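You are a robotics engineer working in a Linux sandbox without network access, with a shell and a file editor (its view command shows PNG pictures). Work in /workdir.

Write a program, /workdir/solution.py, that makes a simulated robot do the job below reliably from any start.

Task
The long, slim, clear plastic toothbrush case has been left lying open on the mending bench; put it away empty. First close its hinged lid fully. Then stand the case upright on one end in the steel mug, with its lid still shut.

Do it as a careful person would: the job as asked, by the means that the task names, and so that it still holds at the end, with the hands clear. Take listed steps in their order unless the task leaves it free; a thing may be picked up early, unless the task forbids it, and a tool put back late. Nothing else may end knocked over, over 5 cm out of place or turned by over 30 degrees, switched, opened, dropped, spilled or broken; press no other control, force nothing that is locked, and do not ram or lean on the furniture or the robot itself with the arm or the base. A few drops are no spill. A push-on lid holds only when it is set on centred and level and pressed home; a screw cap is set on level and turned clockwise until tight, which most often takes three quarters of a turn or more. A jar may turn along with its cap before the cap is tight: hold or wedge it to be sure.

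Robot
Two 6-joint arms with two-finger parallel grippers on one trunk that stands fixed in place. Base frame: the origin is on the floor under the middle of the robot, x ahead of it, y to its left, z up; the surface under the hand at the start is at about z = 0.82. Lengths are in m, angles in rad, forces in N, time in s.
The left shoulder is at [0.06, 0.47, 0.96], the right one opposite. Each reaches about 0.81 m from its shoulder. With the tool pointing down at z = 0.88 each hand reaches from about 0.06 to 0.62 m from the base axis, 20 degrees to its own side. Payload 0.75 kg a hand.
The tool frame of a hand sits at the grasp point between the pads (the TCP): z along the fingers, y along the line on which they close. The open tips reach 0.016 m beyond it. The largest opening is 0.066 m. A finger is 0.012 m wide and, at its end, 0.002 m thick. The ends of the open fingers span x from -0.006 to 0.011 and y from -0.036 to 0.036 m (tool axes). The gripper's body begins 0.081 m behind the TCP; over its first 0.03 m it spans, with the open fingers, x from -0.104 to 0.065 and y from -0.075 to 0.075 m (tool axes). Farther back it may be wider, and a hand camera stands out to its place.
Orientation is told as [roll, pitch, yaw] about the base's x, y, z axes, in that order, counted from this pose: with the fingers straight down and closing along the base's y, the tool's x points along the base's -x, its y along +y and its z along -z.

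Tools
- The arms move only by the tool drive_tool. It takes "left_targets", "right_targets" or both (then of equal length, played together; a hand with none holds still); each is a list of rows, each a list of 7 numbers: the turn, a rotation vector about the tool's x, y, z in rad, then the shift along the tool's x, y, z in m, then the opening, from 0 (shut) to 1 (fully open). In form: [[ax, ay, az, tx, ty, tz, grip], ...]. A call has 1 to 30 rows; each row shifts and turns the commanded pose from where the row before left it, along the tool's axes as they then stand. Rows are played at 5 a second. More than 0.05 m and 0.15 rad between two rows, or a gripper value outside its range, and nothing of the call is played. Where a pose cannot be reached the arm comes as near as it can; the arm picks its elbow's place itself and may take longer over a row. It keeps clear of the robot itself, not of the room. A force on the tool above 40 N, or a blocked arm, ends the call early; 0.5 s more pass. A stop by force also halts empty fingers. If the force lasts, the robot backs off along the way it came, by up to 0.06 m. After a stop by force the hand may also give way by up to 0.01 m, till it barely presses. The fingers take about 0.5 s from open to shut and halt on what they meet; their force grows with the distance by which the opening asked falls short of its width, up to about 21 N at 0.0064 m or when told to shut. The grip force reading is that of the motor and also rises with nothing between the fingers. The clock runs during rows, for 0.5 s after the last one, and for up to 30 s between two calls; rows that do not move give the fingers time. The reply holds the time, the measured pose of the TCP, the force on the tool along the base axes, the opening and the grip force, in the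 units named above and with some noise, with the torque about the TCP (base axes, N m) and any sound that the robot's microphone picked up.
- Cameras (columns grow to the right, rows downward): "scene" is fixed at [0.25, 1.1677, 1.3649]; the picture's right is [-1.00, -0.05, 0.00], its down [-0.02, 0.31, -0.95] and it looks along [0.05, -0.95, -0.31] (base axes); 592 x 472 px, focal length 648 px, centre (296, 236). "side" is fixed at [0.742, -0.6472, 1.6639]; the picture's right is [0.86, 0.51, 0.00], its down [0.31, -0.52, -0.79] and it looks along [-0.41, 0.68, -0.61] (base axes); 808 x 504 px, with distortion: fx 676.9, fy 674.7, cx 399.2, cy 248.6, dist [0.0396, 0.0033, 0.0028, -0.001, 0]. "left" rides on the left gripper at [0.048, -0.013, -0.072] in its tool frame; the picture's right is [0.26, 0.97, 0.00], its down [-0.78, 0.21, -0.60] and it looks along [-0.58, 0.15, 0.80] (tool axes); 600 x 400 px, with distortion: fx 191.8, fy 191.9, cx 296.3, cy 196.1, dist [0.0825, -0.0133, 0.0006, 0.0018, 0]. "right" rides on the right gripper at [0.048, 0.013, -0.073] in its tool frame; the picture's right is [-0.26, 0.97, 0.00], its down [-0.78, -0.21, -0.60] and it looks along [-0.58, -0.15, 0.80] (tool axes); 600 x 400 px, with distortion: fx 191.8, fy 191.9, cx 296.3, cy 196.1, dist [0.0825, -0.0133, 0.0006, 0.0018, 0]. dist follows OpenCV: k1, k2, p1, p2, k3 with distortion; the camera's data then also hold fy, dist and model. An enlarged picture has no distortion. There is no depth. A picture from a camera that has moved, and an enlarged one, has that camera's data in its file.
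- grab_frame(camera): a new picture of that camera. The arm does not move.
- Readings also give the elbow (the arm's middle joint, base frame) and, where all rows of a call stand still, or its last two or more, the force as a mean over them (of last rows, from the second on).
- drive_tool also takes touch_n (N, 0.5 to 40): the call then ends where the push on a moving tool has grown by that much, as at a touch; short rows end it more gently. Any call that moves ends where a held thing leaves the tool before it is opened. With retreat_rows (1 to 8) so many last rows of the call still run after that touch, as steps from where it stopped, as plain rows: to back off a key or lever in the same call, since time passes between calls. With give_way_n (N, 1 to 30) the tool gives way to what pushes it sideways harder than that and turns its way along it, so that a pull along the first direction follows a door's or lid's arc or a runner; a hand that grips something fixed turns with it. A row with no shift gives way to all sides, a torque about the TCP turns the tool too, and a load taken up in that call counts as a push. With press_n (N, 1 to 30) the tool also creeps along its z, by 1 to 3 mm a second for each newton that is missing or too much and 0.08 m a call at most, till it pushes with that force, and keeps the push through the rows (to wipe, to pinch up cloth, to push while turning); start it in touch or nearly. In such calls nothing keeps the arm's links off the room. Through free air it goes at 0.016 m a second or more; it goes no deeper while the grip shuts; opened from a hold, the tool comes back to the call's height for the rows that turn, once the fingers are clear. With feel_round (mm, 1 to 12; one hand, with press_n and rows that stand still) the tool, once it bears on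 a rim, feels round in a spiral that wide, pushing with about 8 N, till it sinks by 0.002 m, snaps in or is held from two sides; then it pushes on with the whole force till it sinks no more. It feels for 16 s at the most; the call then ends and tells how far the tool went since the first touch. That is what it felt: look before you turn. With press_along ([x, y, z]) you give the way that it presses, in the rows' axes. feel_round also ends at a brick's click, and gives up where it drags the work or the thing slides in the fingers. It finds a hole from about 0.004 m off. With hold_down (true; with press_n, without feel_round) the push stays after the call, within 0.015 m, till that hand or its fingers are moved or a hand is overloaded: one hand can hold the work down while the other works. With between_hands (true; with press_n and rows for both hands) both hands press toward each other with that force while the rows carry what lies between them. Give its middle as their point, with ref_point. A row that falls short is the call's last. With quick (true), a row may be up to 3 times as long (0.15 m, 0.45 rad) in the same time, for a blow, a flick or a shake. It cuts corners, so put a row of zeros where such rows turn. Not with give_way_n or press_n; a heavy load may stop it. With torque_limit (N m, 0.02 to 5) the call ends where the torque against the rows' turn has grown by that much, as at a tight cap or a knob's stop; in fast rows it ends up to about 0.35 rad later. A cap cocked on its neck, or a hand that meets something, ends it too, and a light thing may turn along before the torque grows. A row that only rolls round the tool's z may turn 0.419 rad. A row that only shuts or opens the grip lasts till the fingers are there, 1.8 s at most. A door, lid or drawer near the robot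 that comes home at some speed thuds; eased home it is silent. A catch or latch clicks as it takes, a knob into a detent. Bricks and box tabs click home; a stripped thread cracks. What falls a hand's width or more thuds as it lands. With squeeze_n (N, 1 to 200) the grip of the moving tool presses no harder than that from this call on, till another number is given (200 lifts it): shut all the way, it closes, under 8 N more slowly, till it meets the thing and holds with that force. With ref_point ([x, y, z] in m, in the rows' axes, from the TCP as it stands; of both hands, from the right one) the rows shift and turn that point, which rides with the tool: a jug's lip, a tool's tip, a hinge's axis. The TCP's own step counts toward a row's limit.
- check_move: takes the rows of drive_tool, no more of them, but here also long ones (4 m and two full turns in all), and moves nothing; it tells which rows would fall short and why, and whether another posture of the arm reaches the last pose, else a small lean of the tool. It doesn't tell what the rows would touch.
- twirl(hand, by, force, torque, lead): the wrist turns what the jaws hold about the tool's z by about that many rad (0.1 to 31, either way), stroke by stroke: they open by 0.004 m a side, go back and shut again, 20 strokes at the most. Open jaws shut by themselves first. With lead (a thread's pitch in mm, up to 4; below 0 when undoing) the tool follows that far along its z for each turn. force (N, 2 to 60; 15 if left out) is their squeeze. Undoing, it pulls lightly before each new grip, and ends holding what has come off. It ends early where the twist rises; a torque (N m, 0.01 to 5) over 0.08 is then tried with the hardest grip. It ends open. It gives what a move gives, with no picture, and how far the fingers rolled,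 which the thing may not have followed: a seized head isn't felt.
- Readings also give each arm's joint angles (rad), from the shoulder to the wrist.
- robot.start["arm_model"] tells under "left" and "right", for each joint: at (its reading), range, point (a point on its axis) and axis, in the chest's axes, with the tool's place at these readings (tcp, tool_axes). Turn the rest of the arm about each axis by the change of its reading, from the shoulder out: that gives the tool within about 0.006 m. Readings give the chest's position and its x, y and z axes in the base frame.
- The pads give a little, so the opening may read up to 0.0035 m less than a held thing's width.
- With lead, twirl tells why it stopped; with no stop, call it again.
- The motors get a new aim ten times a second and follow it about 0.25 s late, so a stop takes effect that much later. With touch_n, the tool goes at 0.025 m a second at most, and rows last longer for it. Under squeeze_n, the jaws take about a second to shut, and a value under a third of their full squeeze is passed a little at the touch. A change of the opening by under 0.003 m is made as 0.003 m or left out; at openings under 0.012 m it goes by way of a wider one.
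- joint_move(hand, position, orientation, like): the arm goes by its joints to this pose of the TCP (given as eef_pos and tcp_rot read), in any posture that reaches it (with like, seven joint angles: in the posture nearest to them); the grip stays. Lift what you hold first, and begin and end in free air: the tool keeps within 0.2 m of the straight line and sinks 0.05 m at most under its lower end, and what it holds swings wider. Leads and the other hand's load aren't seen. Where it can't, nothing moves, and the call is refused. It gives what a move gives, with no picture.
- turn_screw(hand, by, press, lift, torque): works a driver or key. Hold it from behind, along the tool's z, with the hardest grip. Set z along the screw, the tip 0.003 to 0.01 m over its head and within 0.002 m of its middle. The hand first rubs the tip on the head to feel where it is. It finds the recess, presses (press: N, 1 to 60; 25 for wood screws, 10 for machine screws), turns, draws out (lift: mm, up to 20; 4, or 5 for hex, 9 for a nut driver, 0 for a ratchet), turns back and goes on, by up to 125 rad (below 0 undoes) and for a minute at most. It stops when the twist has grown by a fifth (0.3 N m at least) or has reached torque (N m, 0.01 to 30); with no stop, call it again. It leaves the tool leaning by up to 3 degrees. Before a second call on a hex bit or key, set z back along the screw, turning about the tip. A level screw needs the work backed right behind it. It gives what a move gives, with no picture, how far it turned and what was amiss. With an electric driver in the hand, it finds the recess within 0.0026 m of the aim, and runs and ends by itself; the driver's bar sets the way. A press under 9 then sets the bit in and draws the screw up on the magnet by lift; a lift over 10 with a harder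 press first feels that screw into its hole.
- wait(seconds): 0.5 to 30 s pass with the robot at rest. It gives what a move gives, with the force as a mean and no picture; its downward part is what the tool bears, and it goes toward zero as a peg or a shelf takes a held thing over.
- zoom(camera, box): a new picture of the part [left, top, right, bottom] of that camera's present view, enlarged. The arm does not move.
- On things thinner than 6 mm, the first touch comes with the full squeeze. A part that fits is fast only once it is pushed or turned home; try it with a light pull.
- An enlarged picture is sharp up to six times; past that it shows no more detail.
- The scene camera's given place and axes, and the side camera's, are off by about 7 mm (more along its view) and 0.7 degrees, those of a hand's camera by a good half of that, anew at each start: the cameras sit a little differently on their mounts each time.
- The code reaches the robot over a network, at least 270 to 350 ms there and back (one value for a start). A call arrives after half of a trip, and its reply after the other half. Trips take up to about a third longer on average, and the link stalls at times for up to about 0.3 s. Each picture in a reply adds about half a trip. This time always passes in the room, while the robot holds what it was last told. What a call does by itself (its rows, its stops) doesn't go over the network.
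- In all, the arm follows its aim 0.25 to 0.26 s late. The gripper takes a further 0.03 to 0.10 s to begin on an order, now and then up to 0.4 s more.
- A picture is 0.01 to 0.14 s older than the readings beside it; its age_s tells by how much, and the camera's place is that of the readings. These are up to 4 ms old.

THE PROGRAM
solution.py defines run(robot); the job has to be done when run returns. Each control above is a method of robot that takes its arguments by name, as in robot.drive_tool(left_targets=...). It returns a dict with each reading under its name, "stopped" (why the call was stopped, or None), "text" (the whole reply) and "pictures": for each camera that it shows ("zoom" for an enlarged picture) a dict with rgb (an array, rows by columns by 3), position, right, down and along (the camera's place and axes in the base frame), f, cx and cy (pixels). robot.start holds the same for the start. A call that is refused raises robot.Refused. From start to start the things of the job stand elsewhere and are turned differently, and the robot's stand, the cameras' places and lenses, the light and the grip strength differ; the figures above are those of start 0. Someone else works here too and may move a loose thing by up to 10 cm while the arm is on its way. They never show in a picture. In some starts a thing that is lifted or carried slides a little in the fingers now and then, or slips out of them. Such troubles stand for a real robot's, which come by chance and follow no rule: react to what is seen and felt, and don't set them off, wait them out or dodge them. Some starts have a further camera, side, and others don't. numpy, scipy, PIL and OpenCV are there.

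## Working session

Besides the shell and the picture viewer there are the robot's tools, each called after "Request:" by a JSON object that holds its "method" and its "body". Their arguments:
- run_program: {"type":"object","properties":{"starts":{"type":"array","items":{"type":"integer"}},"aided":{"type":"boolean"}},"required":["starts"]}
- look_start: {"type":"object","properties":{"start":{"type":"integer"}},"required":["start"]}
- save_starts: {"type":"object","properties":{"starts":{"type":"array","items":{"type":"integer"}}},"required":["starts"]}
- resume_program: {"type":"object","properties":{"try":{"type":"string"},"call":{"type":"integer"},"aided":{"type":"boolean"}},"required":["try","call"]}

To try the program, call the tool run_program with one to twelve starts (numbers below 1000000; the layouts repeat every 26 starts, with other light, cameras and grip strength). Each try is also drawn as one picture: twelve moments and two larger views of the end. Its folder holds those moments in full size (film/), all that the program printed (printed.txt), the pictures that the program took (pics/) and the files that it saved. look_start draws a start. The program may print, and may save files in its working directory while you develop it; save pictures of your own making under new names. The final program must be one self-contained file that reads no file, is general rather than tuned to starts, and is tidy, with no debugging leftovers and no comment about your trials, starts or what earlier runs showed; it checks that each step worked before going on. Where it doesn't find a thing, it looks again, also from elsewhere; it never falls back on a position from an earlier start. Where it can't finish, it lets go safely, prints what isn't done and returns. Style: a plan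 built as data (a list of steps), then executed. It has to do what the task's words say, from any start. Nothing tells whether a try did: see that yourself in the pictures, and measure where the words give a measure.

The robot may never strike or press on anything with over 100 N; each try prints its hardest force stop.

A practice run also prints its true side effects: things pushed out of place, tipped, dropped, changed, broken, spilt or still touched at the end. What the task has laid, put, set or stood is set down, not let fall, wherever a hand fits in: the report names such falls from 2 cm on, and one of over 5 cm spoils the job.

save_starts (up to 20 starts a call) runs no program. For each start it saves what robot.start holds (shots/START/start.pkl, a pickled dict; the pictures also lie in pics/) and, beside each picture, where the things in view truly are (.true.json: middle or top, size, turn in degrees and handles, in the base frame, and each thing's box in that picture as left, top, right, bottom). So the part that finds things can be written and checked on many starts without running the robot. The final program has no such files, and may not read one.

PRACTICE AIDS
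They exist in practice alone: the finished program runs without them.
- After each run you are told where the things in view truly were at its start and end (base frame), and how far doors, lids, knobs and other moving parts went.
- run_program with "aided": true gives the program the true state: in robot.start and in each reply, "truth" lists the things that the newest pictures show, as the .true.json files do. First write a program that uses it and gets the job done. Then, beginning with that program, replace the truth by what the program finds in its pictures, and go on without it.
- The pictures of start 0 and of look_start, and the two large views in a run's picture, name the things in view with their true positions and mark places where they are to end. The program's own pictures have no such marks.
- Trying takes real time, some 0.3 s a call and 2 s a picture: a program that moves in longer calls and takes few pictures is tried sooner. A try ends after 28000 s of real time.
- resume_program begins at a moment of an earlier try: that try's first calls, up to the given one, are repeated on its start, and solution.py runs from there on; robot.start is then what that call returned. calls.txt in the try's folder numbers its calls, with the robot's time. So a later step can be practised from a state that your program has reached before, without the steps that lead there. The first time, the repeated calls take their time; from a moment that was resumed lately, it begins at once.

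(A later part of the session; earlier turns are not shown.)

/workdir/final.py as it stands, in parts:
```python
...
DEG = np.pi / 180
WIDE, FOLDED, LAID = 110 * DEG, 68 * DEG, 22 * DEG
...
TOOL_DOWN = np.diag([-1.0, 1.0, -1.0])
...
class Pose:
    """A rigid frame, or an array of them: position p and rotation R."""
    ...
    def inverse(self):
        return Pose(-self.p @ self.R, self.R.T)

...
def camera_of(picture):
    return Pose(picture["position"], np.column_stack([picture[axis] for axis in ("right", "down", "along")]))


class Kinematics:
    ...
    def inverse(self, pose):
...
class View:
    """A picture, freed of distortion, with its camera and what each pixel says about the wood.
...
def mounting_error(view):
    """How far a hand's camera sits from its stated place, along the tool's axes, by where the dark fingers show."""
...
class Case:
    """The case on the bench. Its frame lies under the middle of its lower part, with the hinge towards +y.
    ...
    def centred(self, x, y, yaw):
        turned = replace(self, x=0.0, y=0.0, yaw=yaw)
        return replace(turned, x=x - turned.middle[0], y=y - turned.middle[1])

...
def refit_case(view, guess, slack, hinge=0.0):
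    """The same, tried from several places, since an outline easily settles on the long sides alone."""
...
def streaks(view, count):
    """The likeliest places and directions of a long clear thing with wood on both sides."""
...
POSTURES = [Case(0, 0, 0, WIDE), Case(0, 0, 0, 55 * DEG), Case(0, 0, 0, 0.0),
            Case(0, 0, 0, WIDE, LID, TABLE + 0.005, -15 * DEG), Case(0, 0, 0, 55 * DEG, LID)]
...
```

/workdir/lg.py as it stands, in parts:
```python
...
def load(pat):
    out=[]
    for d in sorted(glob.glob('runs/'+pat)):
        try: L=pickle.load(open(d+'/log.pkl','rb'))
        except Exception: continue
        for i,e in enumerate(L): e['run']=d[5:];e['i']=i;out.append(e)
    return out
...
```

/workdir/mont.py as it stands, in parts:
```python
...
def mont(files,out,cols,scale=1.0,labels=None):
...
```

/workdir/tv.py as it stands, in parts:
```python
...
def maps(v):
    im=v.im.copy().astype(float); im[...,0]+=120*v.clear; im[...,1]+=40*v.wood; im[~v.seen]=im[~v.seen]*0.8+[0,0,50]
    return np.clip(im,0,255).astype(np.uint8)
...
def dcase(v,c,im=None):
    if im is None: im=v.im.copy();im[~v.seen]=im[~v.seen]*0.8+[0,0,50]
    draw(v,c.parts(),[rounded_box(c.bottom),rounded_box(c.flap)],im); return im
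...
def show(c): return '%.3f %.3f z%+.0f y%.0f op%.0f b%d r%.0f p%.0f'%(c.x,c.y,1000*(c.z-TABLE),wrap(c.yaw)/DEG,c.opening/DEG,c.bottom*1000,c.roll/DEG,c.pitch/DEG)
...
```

```bash
cd /workdir && cat src/d_plan.py; cat tv.py lg.py t6.py t7.py t8.py; cat runs/021_start2729/printed.txt
```

```text
# ---------------------------------------------------------------- motions, told in the frame of the case

Hold = namedtuple("Hold", "pitch flip shift")
HOLDS = [Hold(pitch * DEG, flip, shift)
         for pitch, flip, shift in product(range(-40, 41, 10), (0, np.pi), (0, -0.04, 0.04))]
LEAD, LIFT, HOVER, PRONGS = 0.015, 0.03, 0.035, 0.010


def reach_for(point, hold, roll=0.0):
    """The pose that brings the fingertips to a point."""
    R = rx(roll * DEG) @ ry(hold.pitch) @ rz(hold.flip) @ TOOL_DOWN
    return Pose(np.add(point, [hold.shift, 0, 0]) - TIP * R[:, 2], R)


def backed(pose, distance):
    return pose + -distance * pose.R[:, 2]


def on_flap(case, hold, lean, along, off, lead=0.0, roll=None):
    """Fingertips `along` the flap and `off` its inner side, while it leans forward by `lean` degrees."""
    point = [0, WIDTH / 2 - lead, case.bottom] + rx(lean * DEG) @ [0, off, along]
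    return reach_for(point, hold, lean if roll is None else roll)


def lean_of(case):
    return 90 - (case.opening - case.tipping) / DEG


def in_pinch(case, hold, lean, lead=0.0, roll=None):
    """Fingertips on both sides of the flap, with their lower corners well short of the hinge."""
    return on_flap(case, hold, lean, 0.015 + 0.007 * abs(np.sin(hold.pitch)), case.flap / 2, lead, roll)


def pinching(case, hold):
    """Down from above the standing flap until the fingers are astride it."""
    roll = np.clip(lean_of(case) + 10, -10, 30)
    astride = in_pinch(case, hold, (lean_of(case) + roll) / 2, roll=roll)
    return [backed(astride, distance) for distance in (0.055, 0.027, 0.013, 0)]


def folding(case, hold):
    """Roll about the hinge. Drawing the case forward meanwhile keeps its lower part flat."""
    first = np.clip(lean_of(case) + 10, -10, 30)
    return [in_pinch(case, hold, first + share * (50 - first), LEAD * share) + (0.007 * share - 0.004) * UP
            for share in np.linspace(0.15, 1, 6)]


def leaving(case, hold):
    """Out from the half-shut flap, and above the case."""
    return [on_flap(case, hold, 48, 0.055, case.flap / 2 + 0.0035, roll=50), reach_for([0, -0.005, 0.09], hold, 30)]


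def sweeping(case, hold):
    """With the back of the shut fingers, from behind the flap and along its arc until it is nearly down."""
    first = lean_of(case)
    return [leaving(case, hold)[1], on_flap(case, hold, first - 10, 0.04, case.flap + 0.022, roll=50),
            on_flap(case, hold, first, 0.024, case.flap + 0.018, roll=50)] + [
        on_flap(case, hold, first + share * (86 - first), 0.024, case.flap + 0.003, 0.006 * share, 50 - 20 * share)
        for share in np.linspace(0, 1, 6)]


def pressing(case, hold, along):
    """Down to the flap's free edge with both fingertips, and along its arc until it lies flat."""
    first = min(lean_of(case), 85)
    return [reach_for([0, -0.005, 0.075], hold, 8), on_flap(case, hold, first, along, case.flap + 0.01, roll=8)] + [
        on_flap(case, hold, lean, along, case.flap, roll=8) for lean in (first, 90)]


def gripping(case, hold):
    """Down from above the shut case until the fingers are astride it."""
    return [backed(reach_for([0, 0, 0.009], hold), distance) for distance in (0.07, 0.04, 0.02, 0)]


def viewing(R, point):
    """With the tool turned like this, the pose from which the camera sees all of a case at this point."""
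    return Pose(point - R @ [-0.04, 0, 0.11], R)


def upright(rim, heading, height, aside=0.0, short=0.0):
    """The case's frame with its +x end down, this high over the rim; it may stand aside or short of the mug."""
    R = rz(heading) @ ry(np.pi / 2)
    return Pose(rim + height * UP - R @ [LENGTH / 2, -aside, (TRAY + LID) / 2 - short], R)


def sighting(arm, rim, heading):
    """The upright frame from which the mug shows in the gap between the fingers."""
    return upright(rim, heading, HOVER, -0.03 * np.sign(arm.kin.shoulder[1]), -0.015)


# ---------------------------------------------------------------- planning

FINGERS = np.array([[x, side * y, z] for side in (-1, 1) for x in (-0.01, 0.01)
                    for y, z in ((0.036, TIP), (0.05, -0.015), (0.065, -0.045))])
BODY = np.vstack([grid((-0.03, 0, 0.03), np.linspace(-0.075, 0.075, 5), (-0.081, -0.12)),
                  grid((-0.104, -0.07, 0.065), (-0.03, 0, 0.03), (-0.081, -0.12)),
                  grid((-0.04, 0.04), (-0.04, 0.04), (-0.16, -0.22))])
OUTLINE = grid(np.linspace(-LENGTH / 2, LENGTH / 2, 9), (-WIDTH / 2, WIDTH / 2), (0, TRAY + LID))
FOOTPRINT = grid(np.linspace(-0.105, 0.105, 22), np.linspace(-0.036, 0.036, 8), [0])


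def cheapest(options, complaint):
    options = [option for option in options if np.isfinite(option[0])]
    if not options:
        raise Impasse(complaint)
    return min(options, key=lambda option: option[0])[1:]


class Planner:
    """Chooses arms, grips and paths that are in reach and keep clear of the bench and the mug."""

    def __init__(self, arms):
        self.arms, self.caution = arms, 1.0
        self.bench, self.rim, self.crest = None, None, RIM

    def from_mug(self, points):
        """How far points keep from the mug and what stands in it, wherever its handle may be."""
        return np.maximum(points[..., 2] - self.crest,
                          norm(points[..., :2] - self.rim[:2]) - MUG_RADIUS - self.caution * HANDLE)

    def near_mug(self, points, margin):
        return self.from_mug(points).min() < margin

    def well_on_bench(self, frame):
        return frame.p[0] > self.bench.edge + 0.04 * self.caution

    def clear(self, poses, margin=0.01):
        body = poses.place(BODY)
        return (body[..., 2].min() > TABLE + 0.015 and body[..., 0].max() < BACK_LIMIT
                and not self.near_mug(body, margin) and not self.near_mug(poses.place(FINGERS), margin / 2))

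    def effort(self, arm, poses, spare=0.008):
        strain = arm.kin.strain(poses, spare - 0.012 * (1 - self.caution))
        return strain if np.isfinite(strain) and self.clear(poses) else np.inf

    @staticmethod
    def travel(arm, pose):
        return np.abs(arm.kin.inverse(pose) - arm.goal).max()

    def route(self, arm, pose, load=None):
        """A joint path to this pose, arched as much as it takes to pass over things."""
        start, end = arm.goal, arm.kin.inverse(pose)
        share = np.linspace(0, 1, 61)[:, None]
        arch = np.sin(np.pi * share)
        blend = np.clip(1.3 * share - 0.15, 0, 1)
        best = None
        for rise, fold in sorted(product((0, 0.12, 0.25, 0.4, 0.6), (0, 0.3, 0.6)), key=sum):
            path = start + (blend if rise else share) * (end - start) + arch * [0, -rise - fold / 2, fold, 0, 0, 0]
            path = np.clip(path, arm.kin.low - 0.05, arm.kin.high + 0.05)
            poses = arm.kin.forward(path)
            points = poses.place(np.vstack([FINGERS, BODY] + ([] if load is None else [load.place(OUTLINE)])))
            gap = np.minimum(points[..., 2] - TABLE - 0.065, BACK_LIMIT - points[..., 0])
            gap = np.minimum(gap, self.from_mug(points) - 0.02).min(1)
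            allowed = np.minimum(0, np.minimum(gap[0] + 0.3 * share[:, 0], gap[-1] + 0.3 * (1 - share[:, 0])))
            breach = (allowed - gap).max()
            if best is None or breach < best[0]:
                best = breach, path
            if breach < 0.003:
                break
        breach, path = best
        if breach > 0.03:
            raise Impasse("there is no clear path")
        poses = arm.kin.forward(path)
        swing = Rotation.from_matrix(poses.R[1:] @ np.swapaxes(poses.R[:-1], 1, 2)).magnitude()
        rows = np.r_[0, np.cumsum(np.maximum(norm(np.diff(poses.p, axis=0)) / 0.03, swing / 0.11) + 1e-6)]
        marks = np.linspace(0, rows[-1], int(rows[-1]) + 2)[1:]
        return np.column_stack([np.interp(marks, rows, joint) for joint in path.T])

    def view(self, point, yaw):
        """An arm and a pose to look at what lies at this point, along this direction if it can."""
        options = []
        for arm, twist, pitch, roll in product(self.arms, range(0, 360, 30), (-40, -25, -10, 5), (-30, -15, 0, 15, 30)):
            pose = viewing(rz(yaw + twist * DEG) @ rx(roll * DEG) @ ry(pitch * DEG) @ TOOL_DOWN, point)
            cost = self.effort(arm, pose) + 3 * abs(np.sin(twist * DEG)) + abs(roll) / 30 + abs(pitch + 10) / 60
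            if np.isfinite(cost):
                options.append((cost + 0.15 * self.travel(arm, pose), arm, pose))
        return cheapest(options, "no arm can look there")

    def holds(self, case, motion, spare=0.008):
        """The costs of making a motion with each arm in each hold, the cheapest first."""
        options = []
        for arm, hold in product(self.arms, HOLDS):
            poses = case.frame @ Pose.stack(motion(case, hold))
            overhang = max(0.0, self.bench.edge + 0.045 - case.shifted(hold.shift, 0).x)
            cost = self.effort(arm, poses, spare) + (hold.pitch / DEG / 25) ** 2 + 10 * abs(hold.shift) + 80 * overhang
            if np.isfinite(cost):
                options.append((cost + 0.15 * self.travel(arm, poses[0]), arm, hold))
        return sorted(options, key=lambda option: option[0])

    def headings(self, arm, grip, spare):
        """The costs of the ways to face the mug with the case held in this grip."""
        outward = self.rim - arm.kin.shoulder
        options = []
        for heading in np.arctan2(outward[1], outward[0]) + np.pi + np.arange(-70, 71, 10) * DEG:
            over, down = (upright(self.rim, heading, height) @ grip for height in (HOVER, -MUG_DEPTH - 0.01))
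            poses = Pose.stack([sighting(arm, self.rim, heading) @ grip, over, down, backed(down, 0.08)])
            options.append((self.effort(arm, poses, spare), heading))
        return options

    def backdrops(self, arm, heading, grip):
        """Poses near the mug in which the camera sees the held case's end against bare wood, the best first."""
        options, patch = [], grid([LENGTH / 2], np.linspace(-0.03, 0.03, 5), np.linspace(-0.015, 0.035, 5))
        for aside, short in grid(np.arange(-0.2, 0.21, 0.04), np.arange(-0.08, 0.17, 0.04)):
            frame = upright(self.rim, heading, HOVER, aside, short)
            camera, around = (frame @ grip @ arm.mount).p, frame.place(patch)
            behind = camera + (around - camera) * (TABLE - camera[2]) / (around[:, 2:] - camera[2])
            hidden = (behind[:, 0] < self.bench.edge + 0.02) | (norm(behind[:, :2] - self.rim[:2]) < 0.07)
            cost = 10 * (1 - self.bench.bare(behind) + hidden.mean()) + 4 * np.hypot(aside, short)
            if not self.near_mug(frame.place(OUTLINE), 0.02):
                options.append((cost + 0.5 * self.effort(arm, frame @ grip, 0.004), frame @ grip))
        return [pose for cost, pose in sorted(options, key=lambda option: option[0]) if np.isfinite(cost)]

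    def takers(self):
        """The grips in which some arm can stand the shut case in the mug."""
        options = []
        for arm, pitch, shift in product(self.arms, (10, 20, 30, 40), (-0.022, -0.03)):
            hold = Hold(-pitch * DEG, 0.0, shift)
            poses = gripping(None, hold)
            cost = min(self.headings(arm, poses[-1], 0.012))[0] + abs(pitch - 30) / 25 + (shift > -0.025) * 0.3
            if np.isfinite(cost):
                options.append((cost, arm, hold, Pose.stack([*poses, poses[-1] + 0.04 * UP])))
        return options

    def taking(self, frame, takers):
        return [(cost + self.effort(arm, frame @ Pose(R=rz(end)) @ poses), arm, hold, end)
                for (cost, arm, hold, poses), end in product(takers, (0, np.pi))]

    def spots(self, case):
        """Frames on bare bench to which the case could be moved, the nearest first."""
        spots = []
        for x, y in grid(np.arange(0.33, 0.56, 0.03), case.y + np.arange(-0.36, 0.37, 0.04)):
            for swing in np.arange(-165, 166, 15) * DEG:
                spots.append((4 * np.hypot(x - case.x, y - case.y) + 0.5 * abs(swing), x, y, swing))
        for cost, x, y, swing in sorted(spots):
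            frame = Pose([x, y, case.z], rz(case.yaw + swing))
            room = frame.place(FOOTPRINT)
            if (self.well_on_bench(frame) and not self.near_mug(room, 0.02)
                    and self.bench.bare(room) > 0.885 + 0.1 * self.caution):
                yield 1.5 + cost, frame

    def shelf(self, arm, case, grip):
        """The nearest spot on which the arm can lay the case that it holds; failing that, where it took it."""
        for _, spot in chain([(0, case.frame)], self.spots(case)):
            poses = Pose.stack([spot @ grip, spot @ grip + LIFT * UP])
            if np.isfinite(self.effort(arm, poses, 0.0)) and not self.near_mug(spot.place(OUTLINE), 0.0):
                return spot
        return case.frame

    def ferry(self, arm, case, spot, grip):
        """The cost of carrying the case low over the bench to a spot."""
        frames = (case.frame + LIFT * UP).towards(spot + LIFT * UP, 0.03, 0.2)
        if self.near_mug(frames.place(OUTLINE * [1, 2, 1]), -0.01):
            return np.inf
        return self.effort(arm, frames @ grip, 0.004)

    def closing(self, case):
        """The arm and hold for closing the lid, and the spot to which the case must go first, if any."""
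        takers, holds, half = self.takers(), [], replace(case, opening=55 * DEG, roll=0.0)
        for cost, arm, hold in self.holds(case, pinching):
            later = [pose + [0, -LEAD, 0] for pose in leaving(half, hold) + sweeping(half, hold)]
            holds.append((cost, arm, hold, pinching(case, hold)[-1], Pose.stack(folding(case, hold) + later)))
        best = (np.inf,)
        for detour, spot in chain([(0, None)], self.spots(case)):
            if not holds or detour + holds[0][0] > best[0]:
                break
            frame, relay = spot or case.frame, None
            shut = frame @ Pose([0, -LEAD - 0.006, 0])
            for cost, arm, hold, grip, poses in holds if self.well_on_bench(shut) else []:
                if cost + detour < best[0]:
                    cost += detour + self.effort(arm, frame @ poses)
                    if cost < best[0] and spot:
                        cost += self.ferry(arm, case, spot, grip)
                    if cost < best[0]:
                        if relay is None:
                            relay = min([3.0] + [option[0] for option in self.taking(shut, takers)])
                        best = min(best, (cost + relay, arm, hold, spot), key=lambda option: option[0])
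        return cheapest([best], "no arm can close the lid")

    def relaying(self, case, takers):
        """The arm, hold and spot for moving the shut case to where it can be taken to the mug."""
        holds, best = self.holds(case, gripping), (np.inf,)
        for detour, spot in self.spots(case) if holds and takers else []:
            if detour + holds[0][0] > best[0]:
                break
            detour += min(option[0] for option in self.taking(spot, takers))
            for cost, arm, hold in holds:
                if cost + detour < best[0]:
                    cost += detour + self.ferry(arm, case, spot, gripping(case, hold)[-1])
                    best = min(best, (cost, arm, hold, spot), key=lambda option: option[0])
        return cheapest([best], "the case cannot be brought within reach of the mug")
from lg import *
import time,sys
exec(''.join(open('src/'+f).read() for f in('a_geom.py','c_see.py')))
np.set_printoptions(precision=3,suppress=True,linewidth=200)
wrap = lambda a: (a + np.pi) % (2 * np.pi) - np.pi
class A:
    def __init__(s,e):
        r,h=e['reading'],e['cam']; s.opening=r[h+'_grip_width']; s.skew=e.get('skew',np.zeros(3))
        s.pose=Pose(r[h+'_eef_pos'],Rotation.from_euler('xyz',r[h+'_tcp_rot']).as_matrix()@TOOL_DOWN)
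def view(e):
    v=View(e['pic'],A(e) if e['cam'] in('left','right') else None); p=e['pic']; im=bgr(e)
    if p.get('dist') is not None:
        im=cv2.undistort(im,np.array([[p['f'],0,p['cx']],[0,p['fy'],p['cy']],[0,0,1]]),np.array(p['dist']),None,np.array([[p['f'],0,p['cx']],[0,p['f'],p['cy']],[0,0,1]]))
    v.im=im; return v
def maps(v):
    im=v.im.copy().astype(float); im[...,0]+=120*v.clear; im[...,1]+=40*v.wood; im[~v.seen]=im[~v.seen]*0.8+[0,0,50]
    return np.clip(im,0,255).astype(np.uint8)
def draw(v,frames,shapes,im,k=1):
    part,pts,n=silhouette(v,frames,shapes)
    if not len(part): return
    px=v.project(Pose.stack(frames)[part].place(pts[:,None])[:,0]); off,hit=nearest_steps(v,px,n,2)
    for p,h in zip(px,hit): cv2.circle(im,tuple(int(x) for x in np.clip(((p+.5)*k-.5)*8,-1e5,1e5)),8,(0,int(255*min(1,2*h)),int(255*min(1,2-2*h))),-1,cv2.LINE_AA,3)
def dcase(v,c,im=None):
    if im is None: im=v.im.copy();im[~v.seen]=im[~v.seen]*0.8+[0,0,50]
    draw(v,c.parts(),[rounded_box(c.bottom),rounded_box(c.flap)],im); return im
def tcase(e):
    c=e['T']['toothbrush travel case'];return Case(*c['centre'][:2],c['yaw']*DEG,e['T']['travel case lid']['now']*DEG)
def tmug(e):
    m=e['T']['steel mug']; return np.array(m['centre'][:2])+0.023*rz(m['yaw']*DEG)[:2,0]
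def show(c): return '%.3f %.3f z%+.0f y%.0f op%.0f b%d r%.0f p%.0f'%(c.x,c.y,1000*(c.z-TABLE),wrap(c.yaw)/DEG,c.opening/DEG,c.bottom*1000,c.roll/DEG,c.pitch/DEG)
def shots(starts):
    import json
    for s in starts:
        st=pickle.load(open(f'shots/{s}/start.pkl','rb')); T={}
        for f in glob.glob(f'shots/{s}/pics/*.true.json'):
            for t in json.load(open(f))['things']: T[t['name']]=t
        for cam,p in st['pictures'].items(): yield dict(run='shot_%d'%s,tag='start',cam=cam,pic=p,T=T,reading=st)
import pickle,glob,cv2,numpy as np
from mont import mont
def load(pat):
    out=[]
    for d in sorted(glob.glob('runs/'+pat)):
        try: L=pickle.load(open(d+'/log.pkl','rb'))
        except Exception: continue
        for i,e in enumerate(L): e['run']=d[5:];e['i']=i;out.append(e)
    return out
def bgr(e): return np.ascontiguousarray(e['pic']['rgb'][...,::-1])
from tv import *
# t6.py run idx,idx.. : find_case fits drawn
L=load(sys.argv[1]); ims=[];lab=[]
for i in map(int,sys.argv[2].split(',')):
    e=L[i]; v=view(e); a,c=find_case(v,Case(**e['case']))
    t=tcase(e); b,c2=fit_case(v,t,0.02,0.2*(t.opening>0.1))[:2]
    ims+= [maps(v),dcase(v,c),dcase(v,c2)]; lab+=[str(i),'%.2f '%a+show(c),'T %.2f '%b+show(c2)]
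    print(i,streaks(v,3))
mont(ims,'v/a.png',3,0.9,lab)
from tv import *
# t7.py run:idx,... : track fits drawn
ims=[];lab=[];C={}
for w in sys.argv[1].split(','):
    r,i=w.split(':'); L=C.setdefault(r,load(r)); e=L[int(i)]; v=view(e); c0=Case(**e['case'])
    a,c=refit_case(v,c0,0.014,8*DEG*(c0.opening>0))
    t=tcase(e); t=replace(t,yaw=t.yaw+np.pi*(np.cos(t.yaw-c0.yaw)<0)); b,c2=fit_case(v,t,0.012,0.1*(t.opening>0.1))[:2]
    ims+= [maps(v),dcase(v,c),dcase(v,c2)]; lab+=[w,'%.2f '%a+show(c),'T %.2f '%b+show(c2)]
mont(ims,'v/a.png',3,0.9,lab)
from tv import *
ims=[];lab=[];C={}
for w in sys.argv[1].split(','):
    r,i=w.split(':'); L=C.setdefault(r,load(r)); e=L[int(i)]; v=view(e); g=Pose(*e['grip']); tool=A(e).pose
    im=v.im.copy(); a,g2=fit_held(v,tool,g); draw(v,[tool@g2.inverse()],[rounded_box(.033)],im)
    ims+=[maps(v),im];lab+=[w,'%.2f'%a]
mont(ims,'v/a.png',4,0.65,lab)
fold: the case is not where it was
fold: the case is not where it was
fold: stopped in row 7 (right hand): the held thing left the tool; the commanded pose is now the measured one
fold: the case is not where it was
locate: the case is not where it was
locate: the case is not where it was
locate: the case is not where it was
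locate: the case is not where it was
locate: the case is not where it was
locate: the case is not where it was
sweep: the case is not where it was
press: the case is not where it was
press: the case is not where it was
locate: the case is not where it was
Not done: look the case over; fold the lid forward; lay the lid down; press the lid home; bring the case within reach of the mug; take the case; see where the mug is now; turn the case upright; bring the case over the mug; lower the case into the mug; let go of the case; see that the case stands in the mug.
```

```bash
cd /workdir && ls runs/021_start2729/ && ls runs/021_start2729/pics | grep png | tr '\n' ' ' && cut -c1-150 runs/021_start2729/calls.txt | head -90
```

```text
calls.txt
film
film.png
pics
printed.txt
solution.py
000_left.png 000_right.png 000_scene.png 000_side.png 002_left.png 003_right.png 009_scene.png 010_right.png 011_left.png 012_side.png 015_right.png 018_right.png 021_right.png 024_right.png 026_right.png 028_right.png 031_right.png 035_right.png 039_right.png 042_right.png 045_right.png 047_right.png 049_right.png 052_right.png 056_right.png 060_right.png 063_right.png 066_right.png 068_right.png 070_right.png 073_right.png 075_right.png 077_right.png 087_right.png 089_right.png 092_right.png 094_right.png 099_right.png 104_scene.png 105_right.png 106_left.png 107_side.png 110_right.png 115_scene.png 116_right.png 117_left.png 118_side.png 121_right.png 125_scene.png 126_right.png 127_left.png 128_side.png 131_right.png 135_scene.png 136_right.png 137_left.png 138_side.png 141_right.png 145_scene.png 146_right.png 147_left.png 148_side.png 151_left.png 154_right.png 158_right.png 162_scene.png 163_right.png 164_left.png 165_side.png 168_left.png 171_right.png 173_right.png 176_right.png 183_right.png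 187_right.png 190_right.png 193_left.png 197_right.png 201_right.png 204_left.png 207_left.png 211_left.png 1 1.2 s wait
2 1.7 s grab_frame
3 2.5 s grab_frame
4 4.4 s joint_move
5 6.0 s drive_tool
6 8.2 s joint_move
7 9.8 s drive_tool
8 10.1 s grab_frame
9 10.6 s grab_frame
10 11.1 s grab_frame
11 11.6 s grab_frame
12 24.2 s drive_tool
13 24.5 s grab_frame
14 30.2 s drive_tool
15 30.6 s grab_frame
16 38.1 s drive_tool
17 38.4 s grab_frame
18 46.3 s drive_tool
19 46.6 s grab_frame
20 48.3 s drive_tool
21 48.6 s grab_frame
22 50.3 s drive_tool
23 50.6 s grab_frame
24 52.4 s drive_tool
25 52.7 s grab_frame
26 54.2 s drive_tool
27 55.8 s drive_tool
28 57.4 s drive_tool
29 57.7 s grab_frame
30 63.6 s drive_tool
31 63.9 s grab_frame
32 71.1 s drive_tool
33 71.3 s grab_frame
34 79.2 s drive_tool
35 79.5 s grab_frame
36 81.3 s drive_tool
37 81.6 s grab_frame
38 83.6 s drive_tool
39 83.9 s grab_frame
40 85.7 s drive_tool
41 86.0 s grab_frame
42 87.5 s drive_tool
43 89.1 s drive_tool
44 90.5 s drive_tool
45 90.9 s grab_frame
46 96.2 s drive_tool
47 96.5 s grab_frame
48 103.5 s drive_tool
49 103.8 s grab_frame
50 111.0 s drive_tool
51 111.4 s grab_frame
52 113.1 s drive_tool
53 113.4 s grab_frame
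54 115.3 s drive_tool
55 115.7 s grab_frame
56 117.2 s drive_tool
57 117.6 s grab_frame
58 119.3 s drive_tool
59 119.6 s grab_frame
60 121.3 s drive_tool
61 121.7 s grab_frame
62 123.1 s drive_tool
63 124.6 s drive_tool
64 127.2 s drive_tool
65 128.2 s joint_move
66 129.4 s drive_tool
67 131.1 s drive_tool
68 133.0 s drive_tool
69 133.5 s grab_frame
70 139.8 s drive_tool
71 140.1 s grab_frame
72 141.9 s drive_tool
73 142.2 s grab_frame
74 143.8 s drive_tool
75 144.2 s grab_frame
76 145.6 s drive_tool
77 147.2 s drive_tool
78 148.7 s drive_tool
79 149.0 s grab_frame
80 154.6 s drive_tool
81 156.2 s drive_tool
82 158.5 s drive_tool
83 158.9 s grab_frame
84 159.3 s grab_frame
85 159.9 s grab_frame
86 160.3 s grab_frame
87 178.0 s drive_tool
88 178.3 s grab_frame
89 183.7 s drive_tool
90 185.3 s drive_tool
```

```bash
cd /workdir && cat mont.py && python - <<'E'
import cv2,glob
from mont import mont
n=['021_right','028_right','031_right','052_right','060_right','066_right','070_right','077_right','087_right','089_right','094_right','099_right','104_scene','107_side','110_right','121_right']
mont([cv2.imread(f'runs/021_start2729/pics/{x}.png') for x in n],'v/a.png',4,0.7,n)
E
cat runs/021_start2729/pics/110_right.json
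```

```text
import sys,cv2,numpy as np
def mont(files,out,cols,scale=1.0,labels=None):
    ims=[cv2.imread(f) if isinstance(f,str) else f for f in files]
    ims=[cv2.resize(i,None,fx=scale,fy=scale,interpolation=cv2.INTER_AREA if scale<1 else cv2.INTER_CUBIC) for i in ims]
    h=max(i.shape[0] for i in ims);w=max(i.shape[1] for i in ims)
    rows=(len(ims)+cols-1)//cols
    M=np.zeros((rows*h,cols*w,3),np.uint8)
    for k,i in enumerate(ims):
        r,c=divmod(k,cols)
        M[r*h:r*h+i.shape[0],c*w:c*w+i.shape[1]]=i
        if labels: cv2.putText(M,str(labels[k]),(c*w+4,r*h+16),0,0.5,(0,255,255),1)
    cv2.imwrite(out,M)
{"position": [0.2905, -0.4191, 1.0039], "right": [-0.6663, 0.7442, 0.0468], "down": [0.538, 0.4364, 0.7211], "along": [0.5162, 0.5057, -0.6912], "f": 191.8, "cx": 296.3, "cy": 196.1, "fy": 191.9, "dist": [0.0825, -0.0133, 0.0006, 0.0018, 0], "model": "radial", "age_s": 0.102}
```

View /workdir/v/a.png

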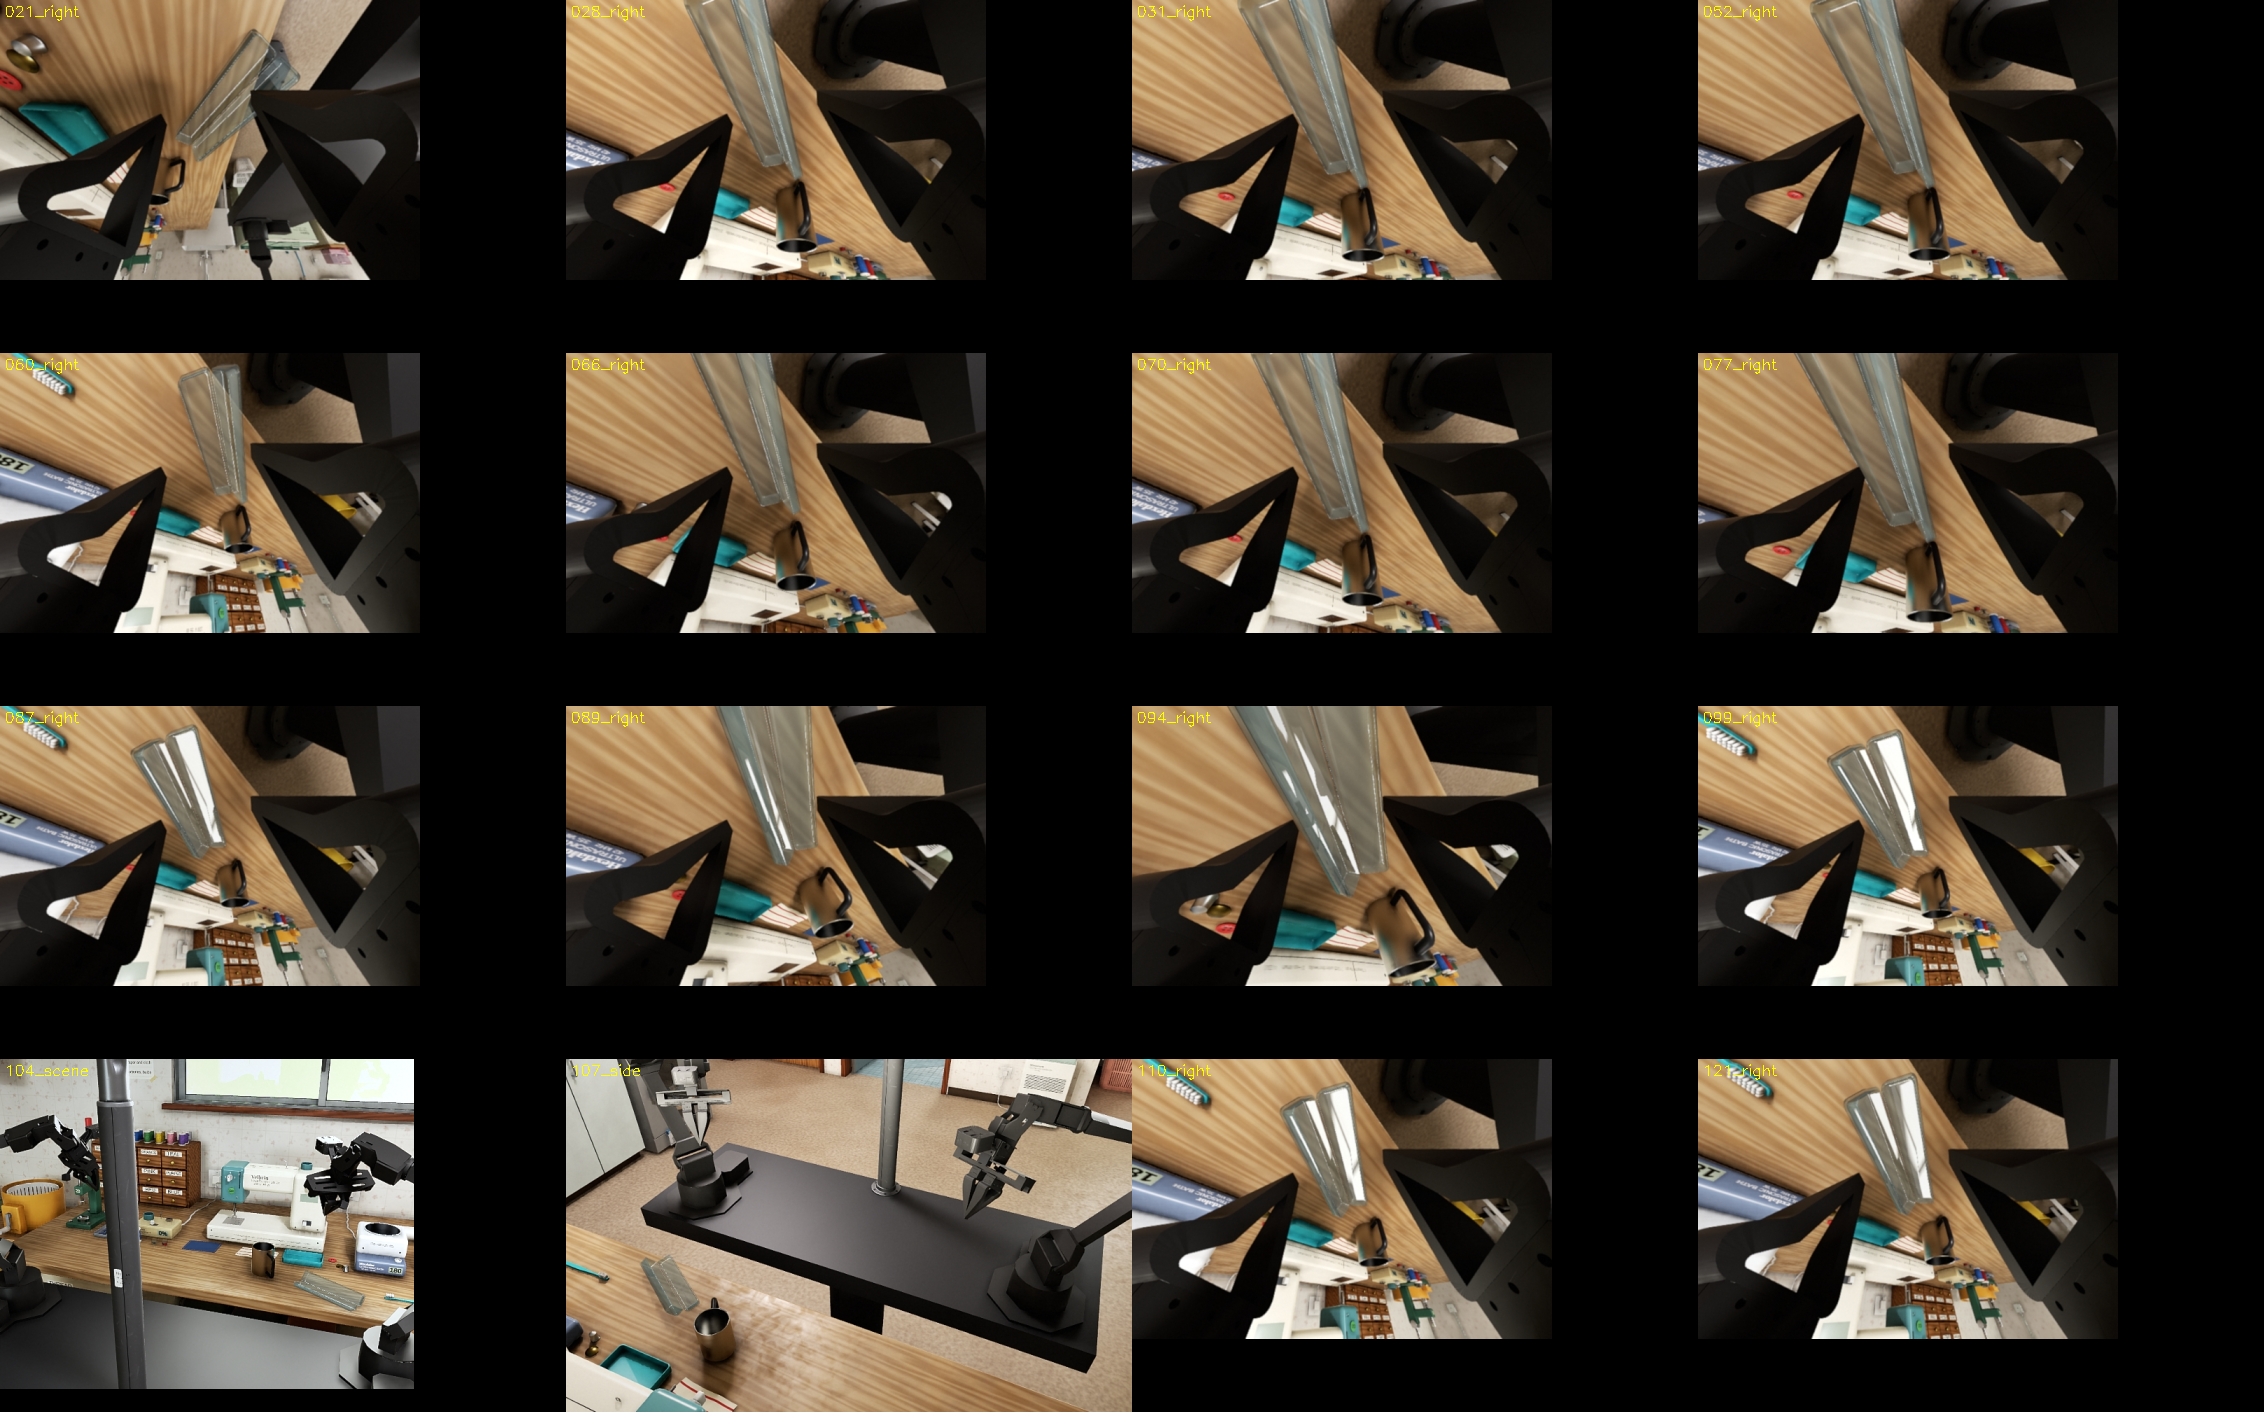

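```bash
cd /workdir && cat > tu.py <<'E'
from tv import *
import json
MOUNT={}
def upic(run,name):
    p=json.load(open(f'runs/{run}/pics/{name}.json')); p['rgb']=cv2.imread(f'runs/{run}/pics/{name}.png')[...,::-1].copy(); return p
class UA:
    def __init__(s,pose,opening,skew): s.pose,s.opening,s.skew=pose,opening,skew
def mount(cam):
    if cam not in MOUNT:
        st=pickle.load(open('shots/0/start.pkl','rb'))
        pose=Pose(st[cam+'_eef_pos'],Rotation.from_euler('xyz',st[cam+'_tcp_rot']).as_matrix()@TOOL_DOWN)
        MOUNT[cam]=pose.inverse()@camera_of(st['pictures'][cam])
    return MOUNT[cam]
SK={}
def uview(run,name,opening=0.066,skew=None):
    cam=name.split('_')[1]; p=upic(run,name); arm=None
    if cam in('left','right'):
        if skew is None:
            if (run,cam) not in SK: SK[run,cam]=mounting_error(uview(run,{'left':'002_left','right':'003_right'}[cam],0.066,np.zeros(3)))
            skew=SK[run,cam]
        arm=UA(camera_of(p)@mount(cam).inverse(),opening,skew)
    v=View(p,arm); im=np.ascontiguousarray(p['rgb'][...,::-1])
    if p.get('dist') is not None:
        im=cv2.undistort(im,np.array([[p['f'],0,p['cx']],[0,p['fy'],p['cy']],[0,0,1]]),np.array(p['dist']),None,np.array([[p['f'],0,p['cx']],[0,p['f'],p['cy']],[0,0,1]]))
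    v.im=im; return v
E
cat > t9.py <<'E'
from tu import *
run='021_start2729'; ims=[];lab=[]
exp=Case(0.37,-0.29,100*DEG,WIDE)
for n in ['087_right','099_right','104_scene','107_side','105_right']:
    v=uview(run,n,0.0 if n=='105_right' else 0.066)
    pl=streaks(v,2); print(n,np.round(pl,3))
    best=[]
    for P in POSTURES:
        f=[refit_case(v,P.centred(x,y,yaw+e),0.02,min(P.opening,12*DEG)) for x,y,yaw in pl for e in (0,np.pi)]
        if f: a,c=max(f,key=lambda f:f[0]); best.append((a,c)); print('   %.2f'%a,show(c))
    if best:
        a,c=max(best,key=lambda f:f[0]); ims+=[maps(v),dcase(v,c),dcase(v,best[3][1])]; lab+=[n,'%.2f '%a+show(c),'%.2f '%best[3][0]+show(best[3][1])]
mont(ims,'v/a.png',3,0.8,lab)
E
python t9.py
```

```text
087_right [[ 0.396 -0.337  1.047]
 [ 0.501 -0.118  0.916]]
   0.76 0.367 -0.322 z-10 y-124 op134 b22 r-1 p0
   0.51 0.389 -0.338 z-4 y-124 op47 b22 r-1 p-0
   0.36 0.385 -0.337 z+13 y-124 op0 b22 r-4 p-1
   0.75 0.366 -0.321 z-4 y-123 op102 b11 r-16 p1
   0.67 0.391 -0.337 z-15 y-124 op43 b11 r0 p2
099_right [[ 0.495 -0.124  1.047]
 [ 0.393 -0.334  1.047]]
   0.68 0.366 -0.321 z-10 y-124 op135 b22 r-1 p0
   0.38 0.518 -0.097 z+8 y-121 op68 b22 r-0 p2
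   0.30 0.386 -0.337 z+9 y-125 op0 b22 r-4 p-2
   0.70 0.365 -0.319 z-4 y-123 op107 b11 r-15 p2
   0.67 0.392 -0.335 z-15 y-124 op38 b11 r-1 p1
104_scene [[ 0.387 -0.316  1.571]
 [ 0.363 -0.361  0.393]]
   0.87 0.405 -0.318 z-15 y-118 op172 b22 r-1 p2
   0.74 0.407 -0.329 z-19 y-118 op49 b22 r-0 p2
   0.76 0.336 -0.331 z+28 y-131 op0 b22 r2 p-3
   0.98 0.388 -0.316 z-9 y-120 op104 b11 r-14 p1
   0.72 0.363 -0.321 z+8 y-121 op43 b11 r-0 p-0
107_side [[ 0.384 -0.31   1.047]
 [ 0.366 -0.358  1.309]]
   0.90 0.355 -0.324 z-22 y-121 op151 b22 r-1 p2
   0.46 0.369 -0.366 z-43 y-121 op13 b22 r-1 p1
   0.53 0.362 -0.313 z-18 y-121 op0 b22 r-3 p5
   0.98 0.352 -0.324 z-16 y-120 op107 b11 r-15 p0
   0.45 0.359 -0.328 z-19 y-115 op86 b11 r-3 p1
105_right [[ 0.378 -0.328  1.047]
 [ 0.609  0.443  1.047]]
   0.91 0.367 -0.329 z-14 y-124 op92 b22 r-0 p1
   0.91 0.367 -0.329 z-14 y-124 op91 b22 r-1 p1
   0.69 0.385 -0.342 z-5 y56 op0 b22 r2 p0
   0.98 0.362 -0.324 z-3 y-124 op124 b11 r-15 p0
   0.83 0.364 -0.326 z-5 y-124 op79 b11 r-1 p0
```

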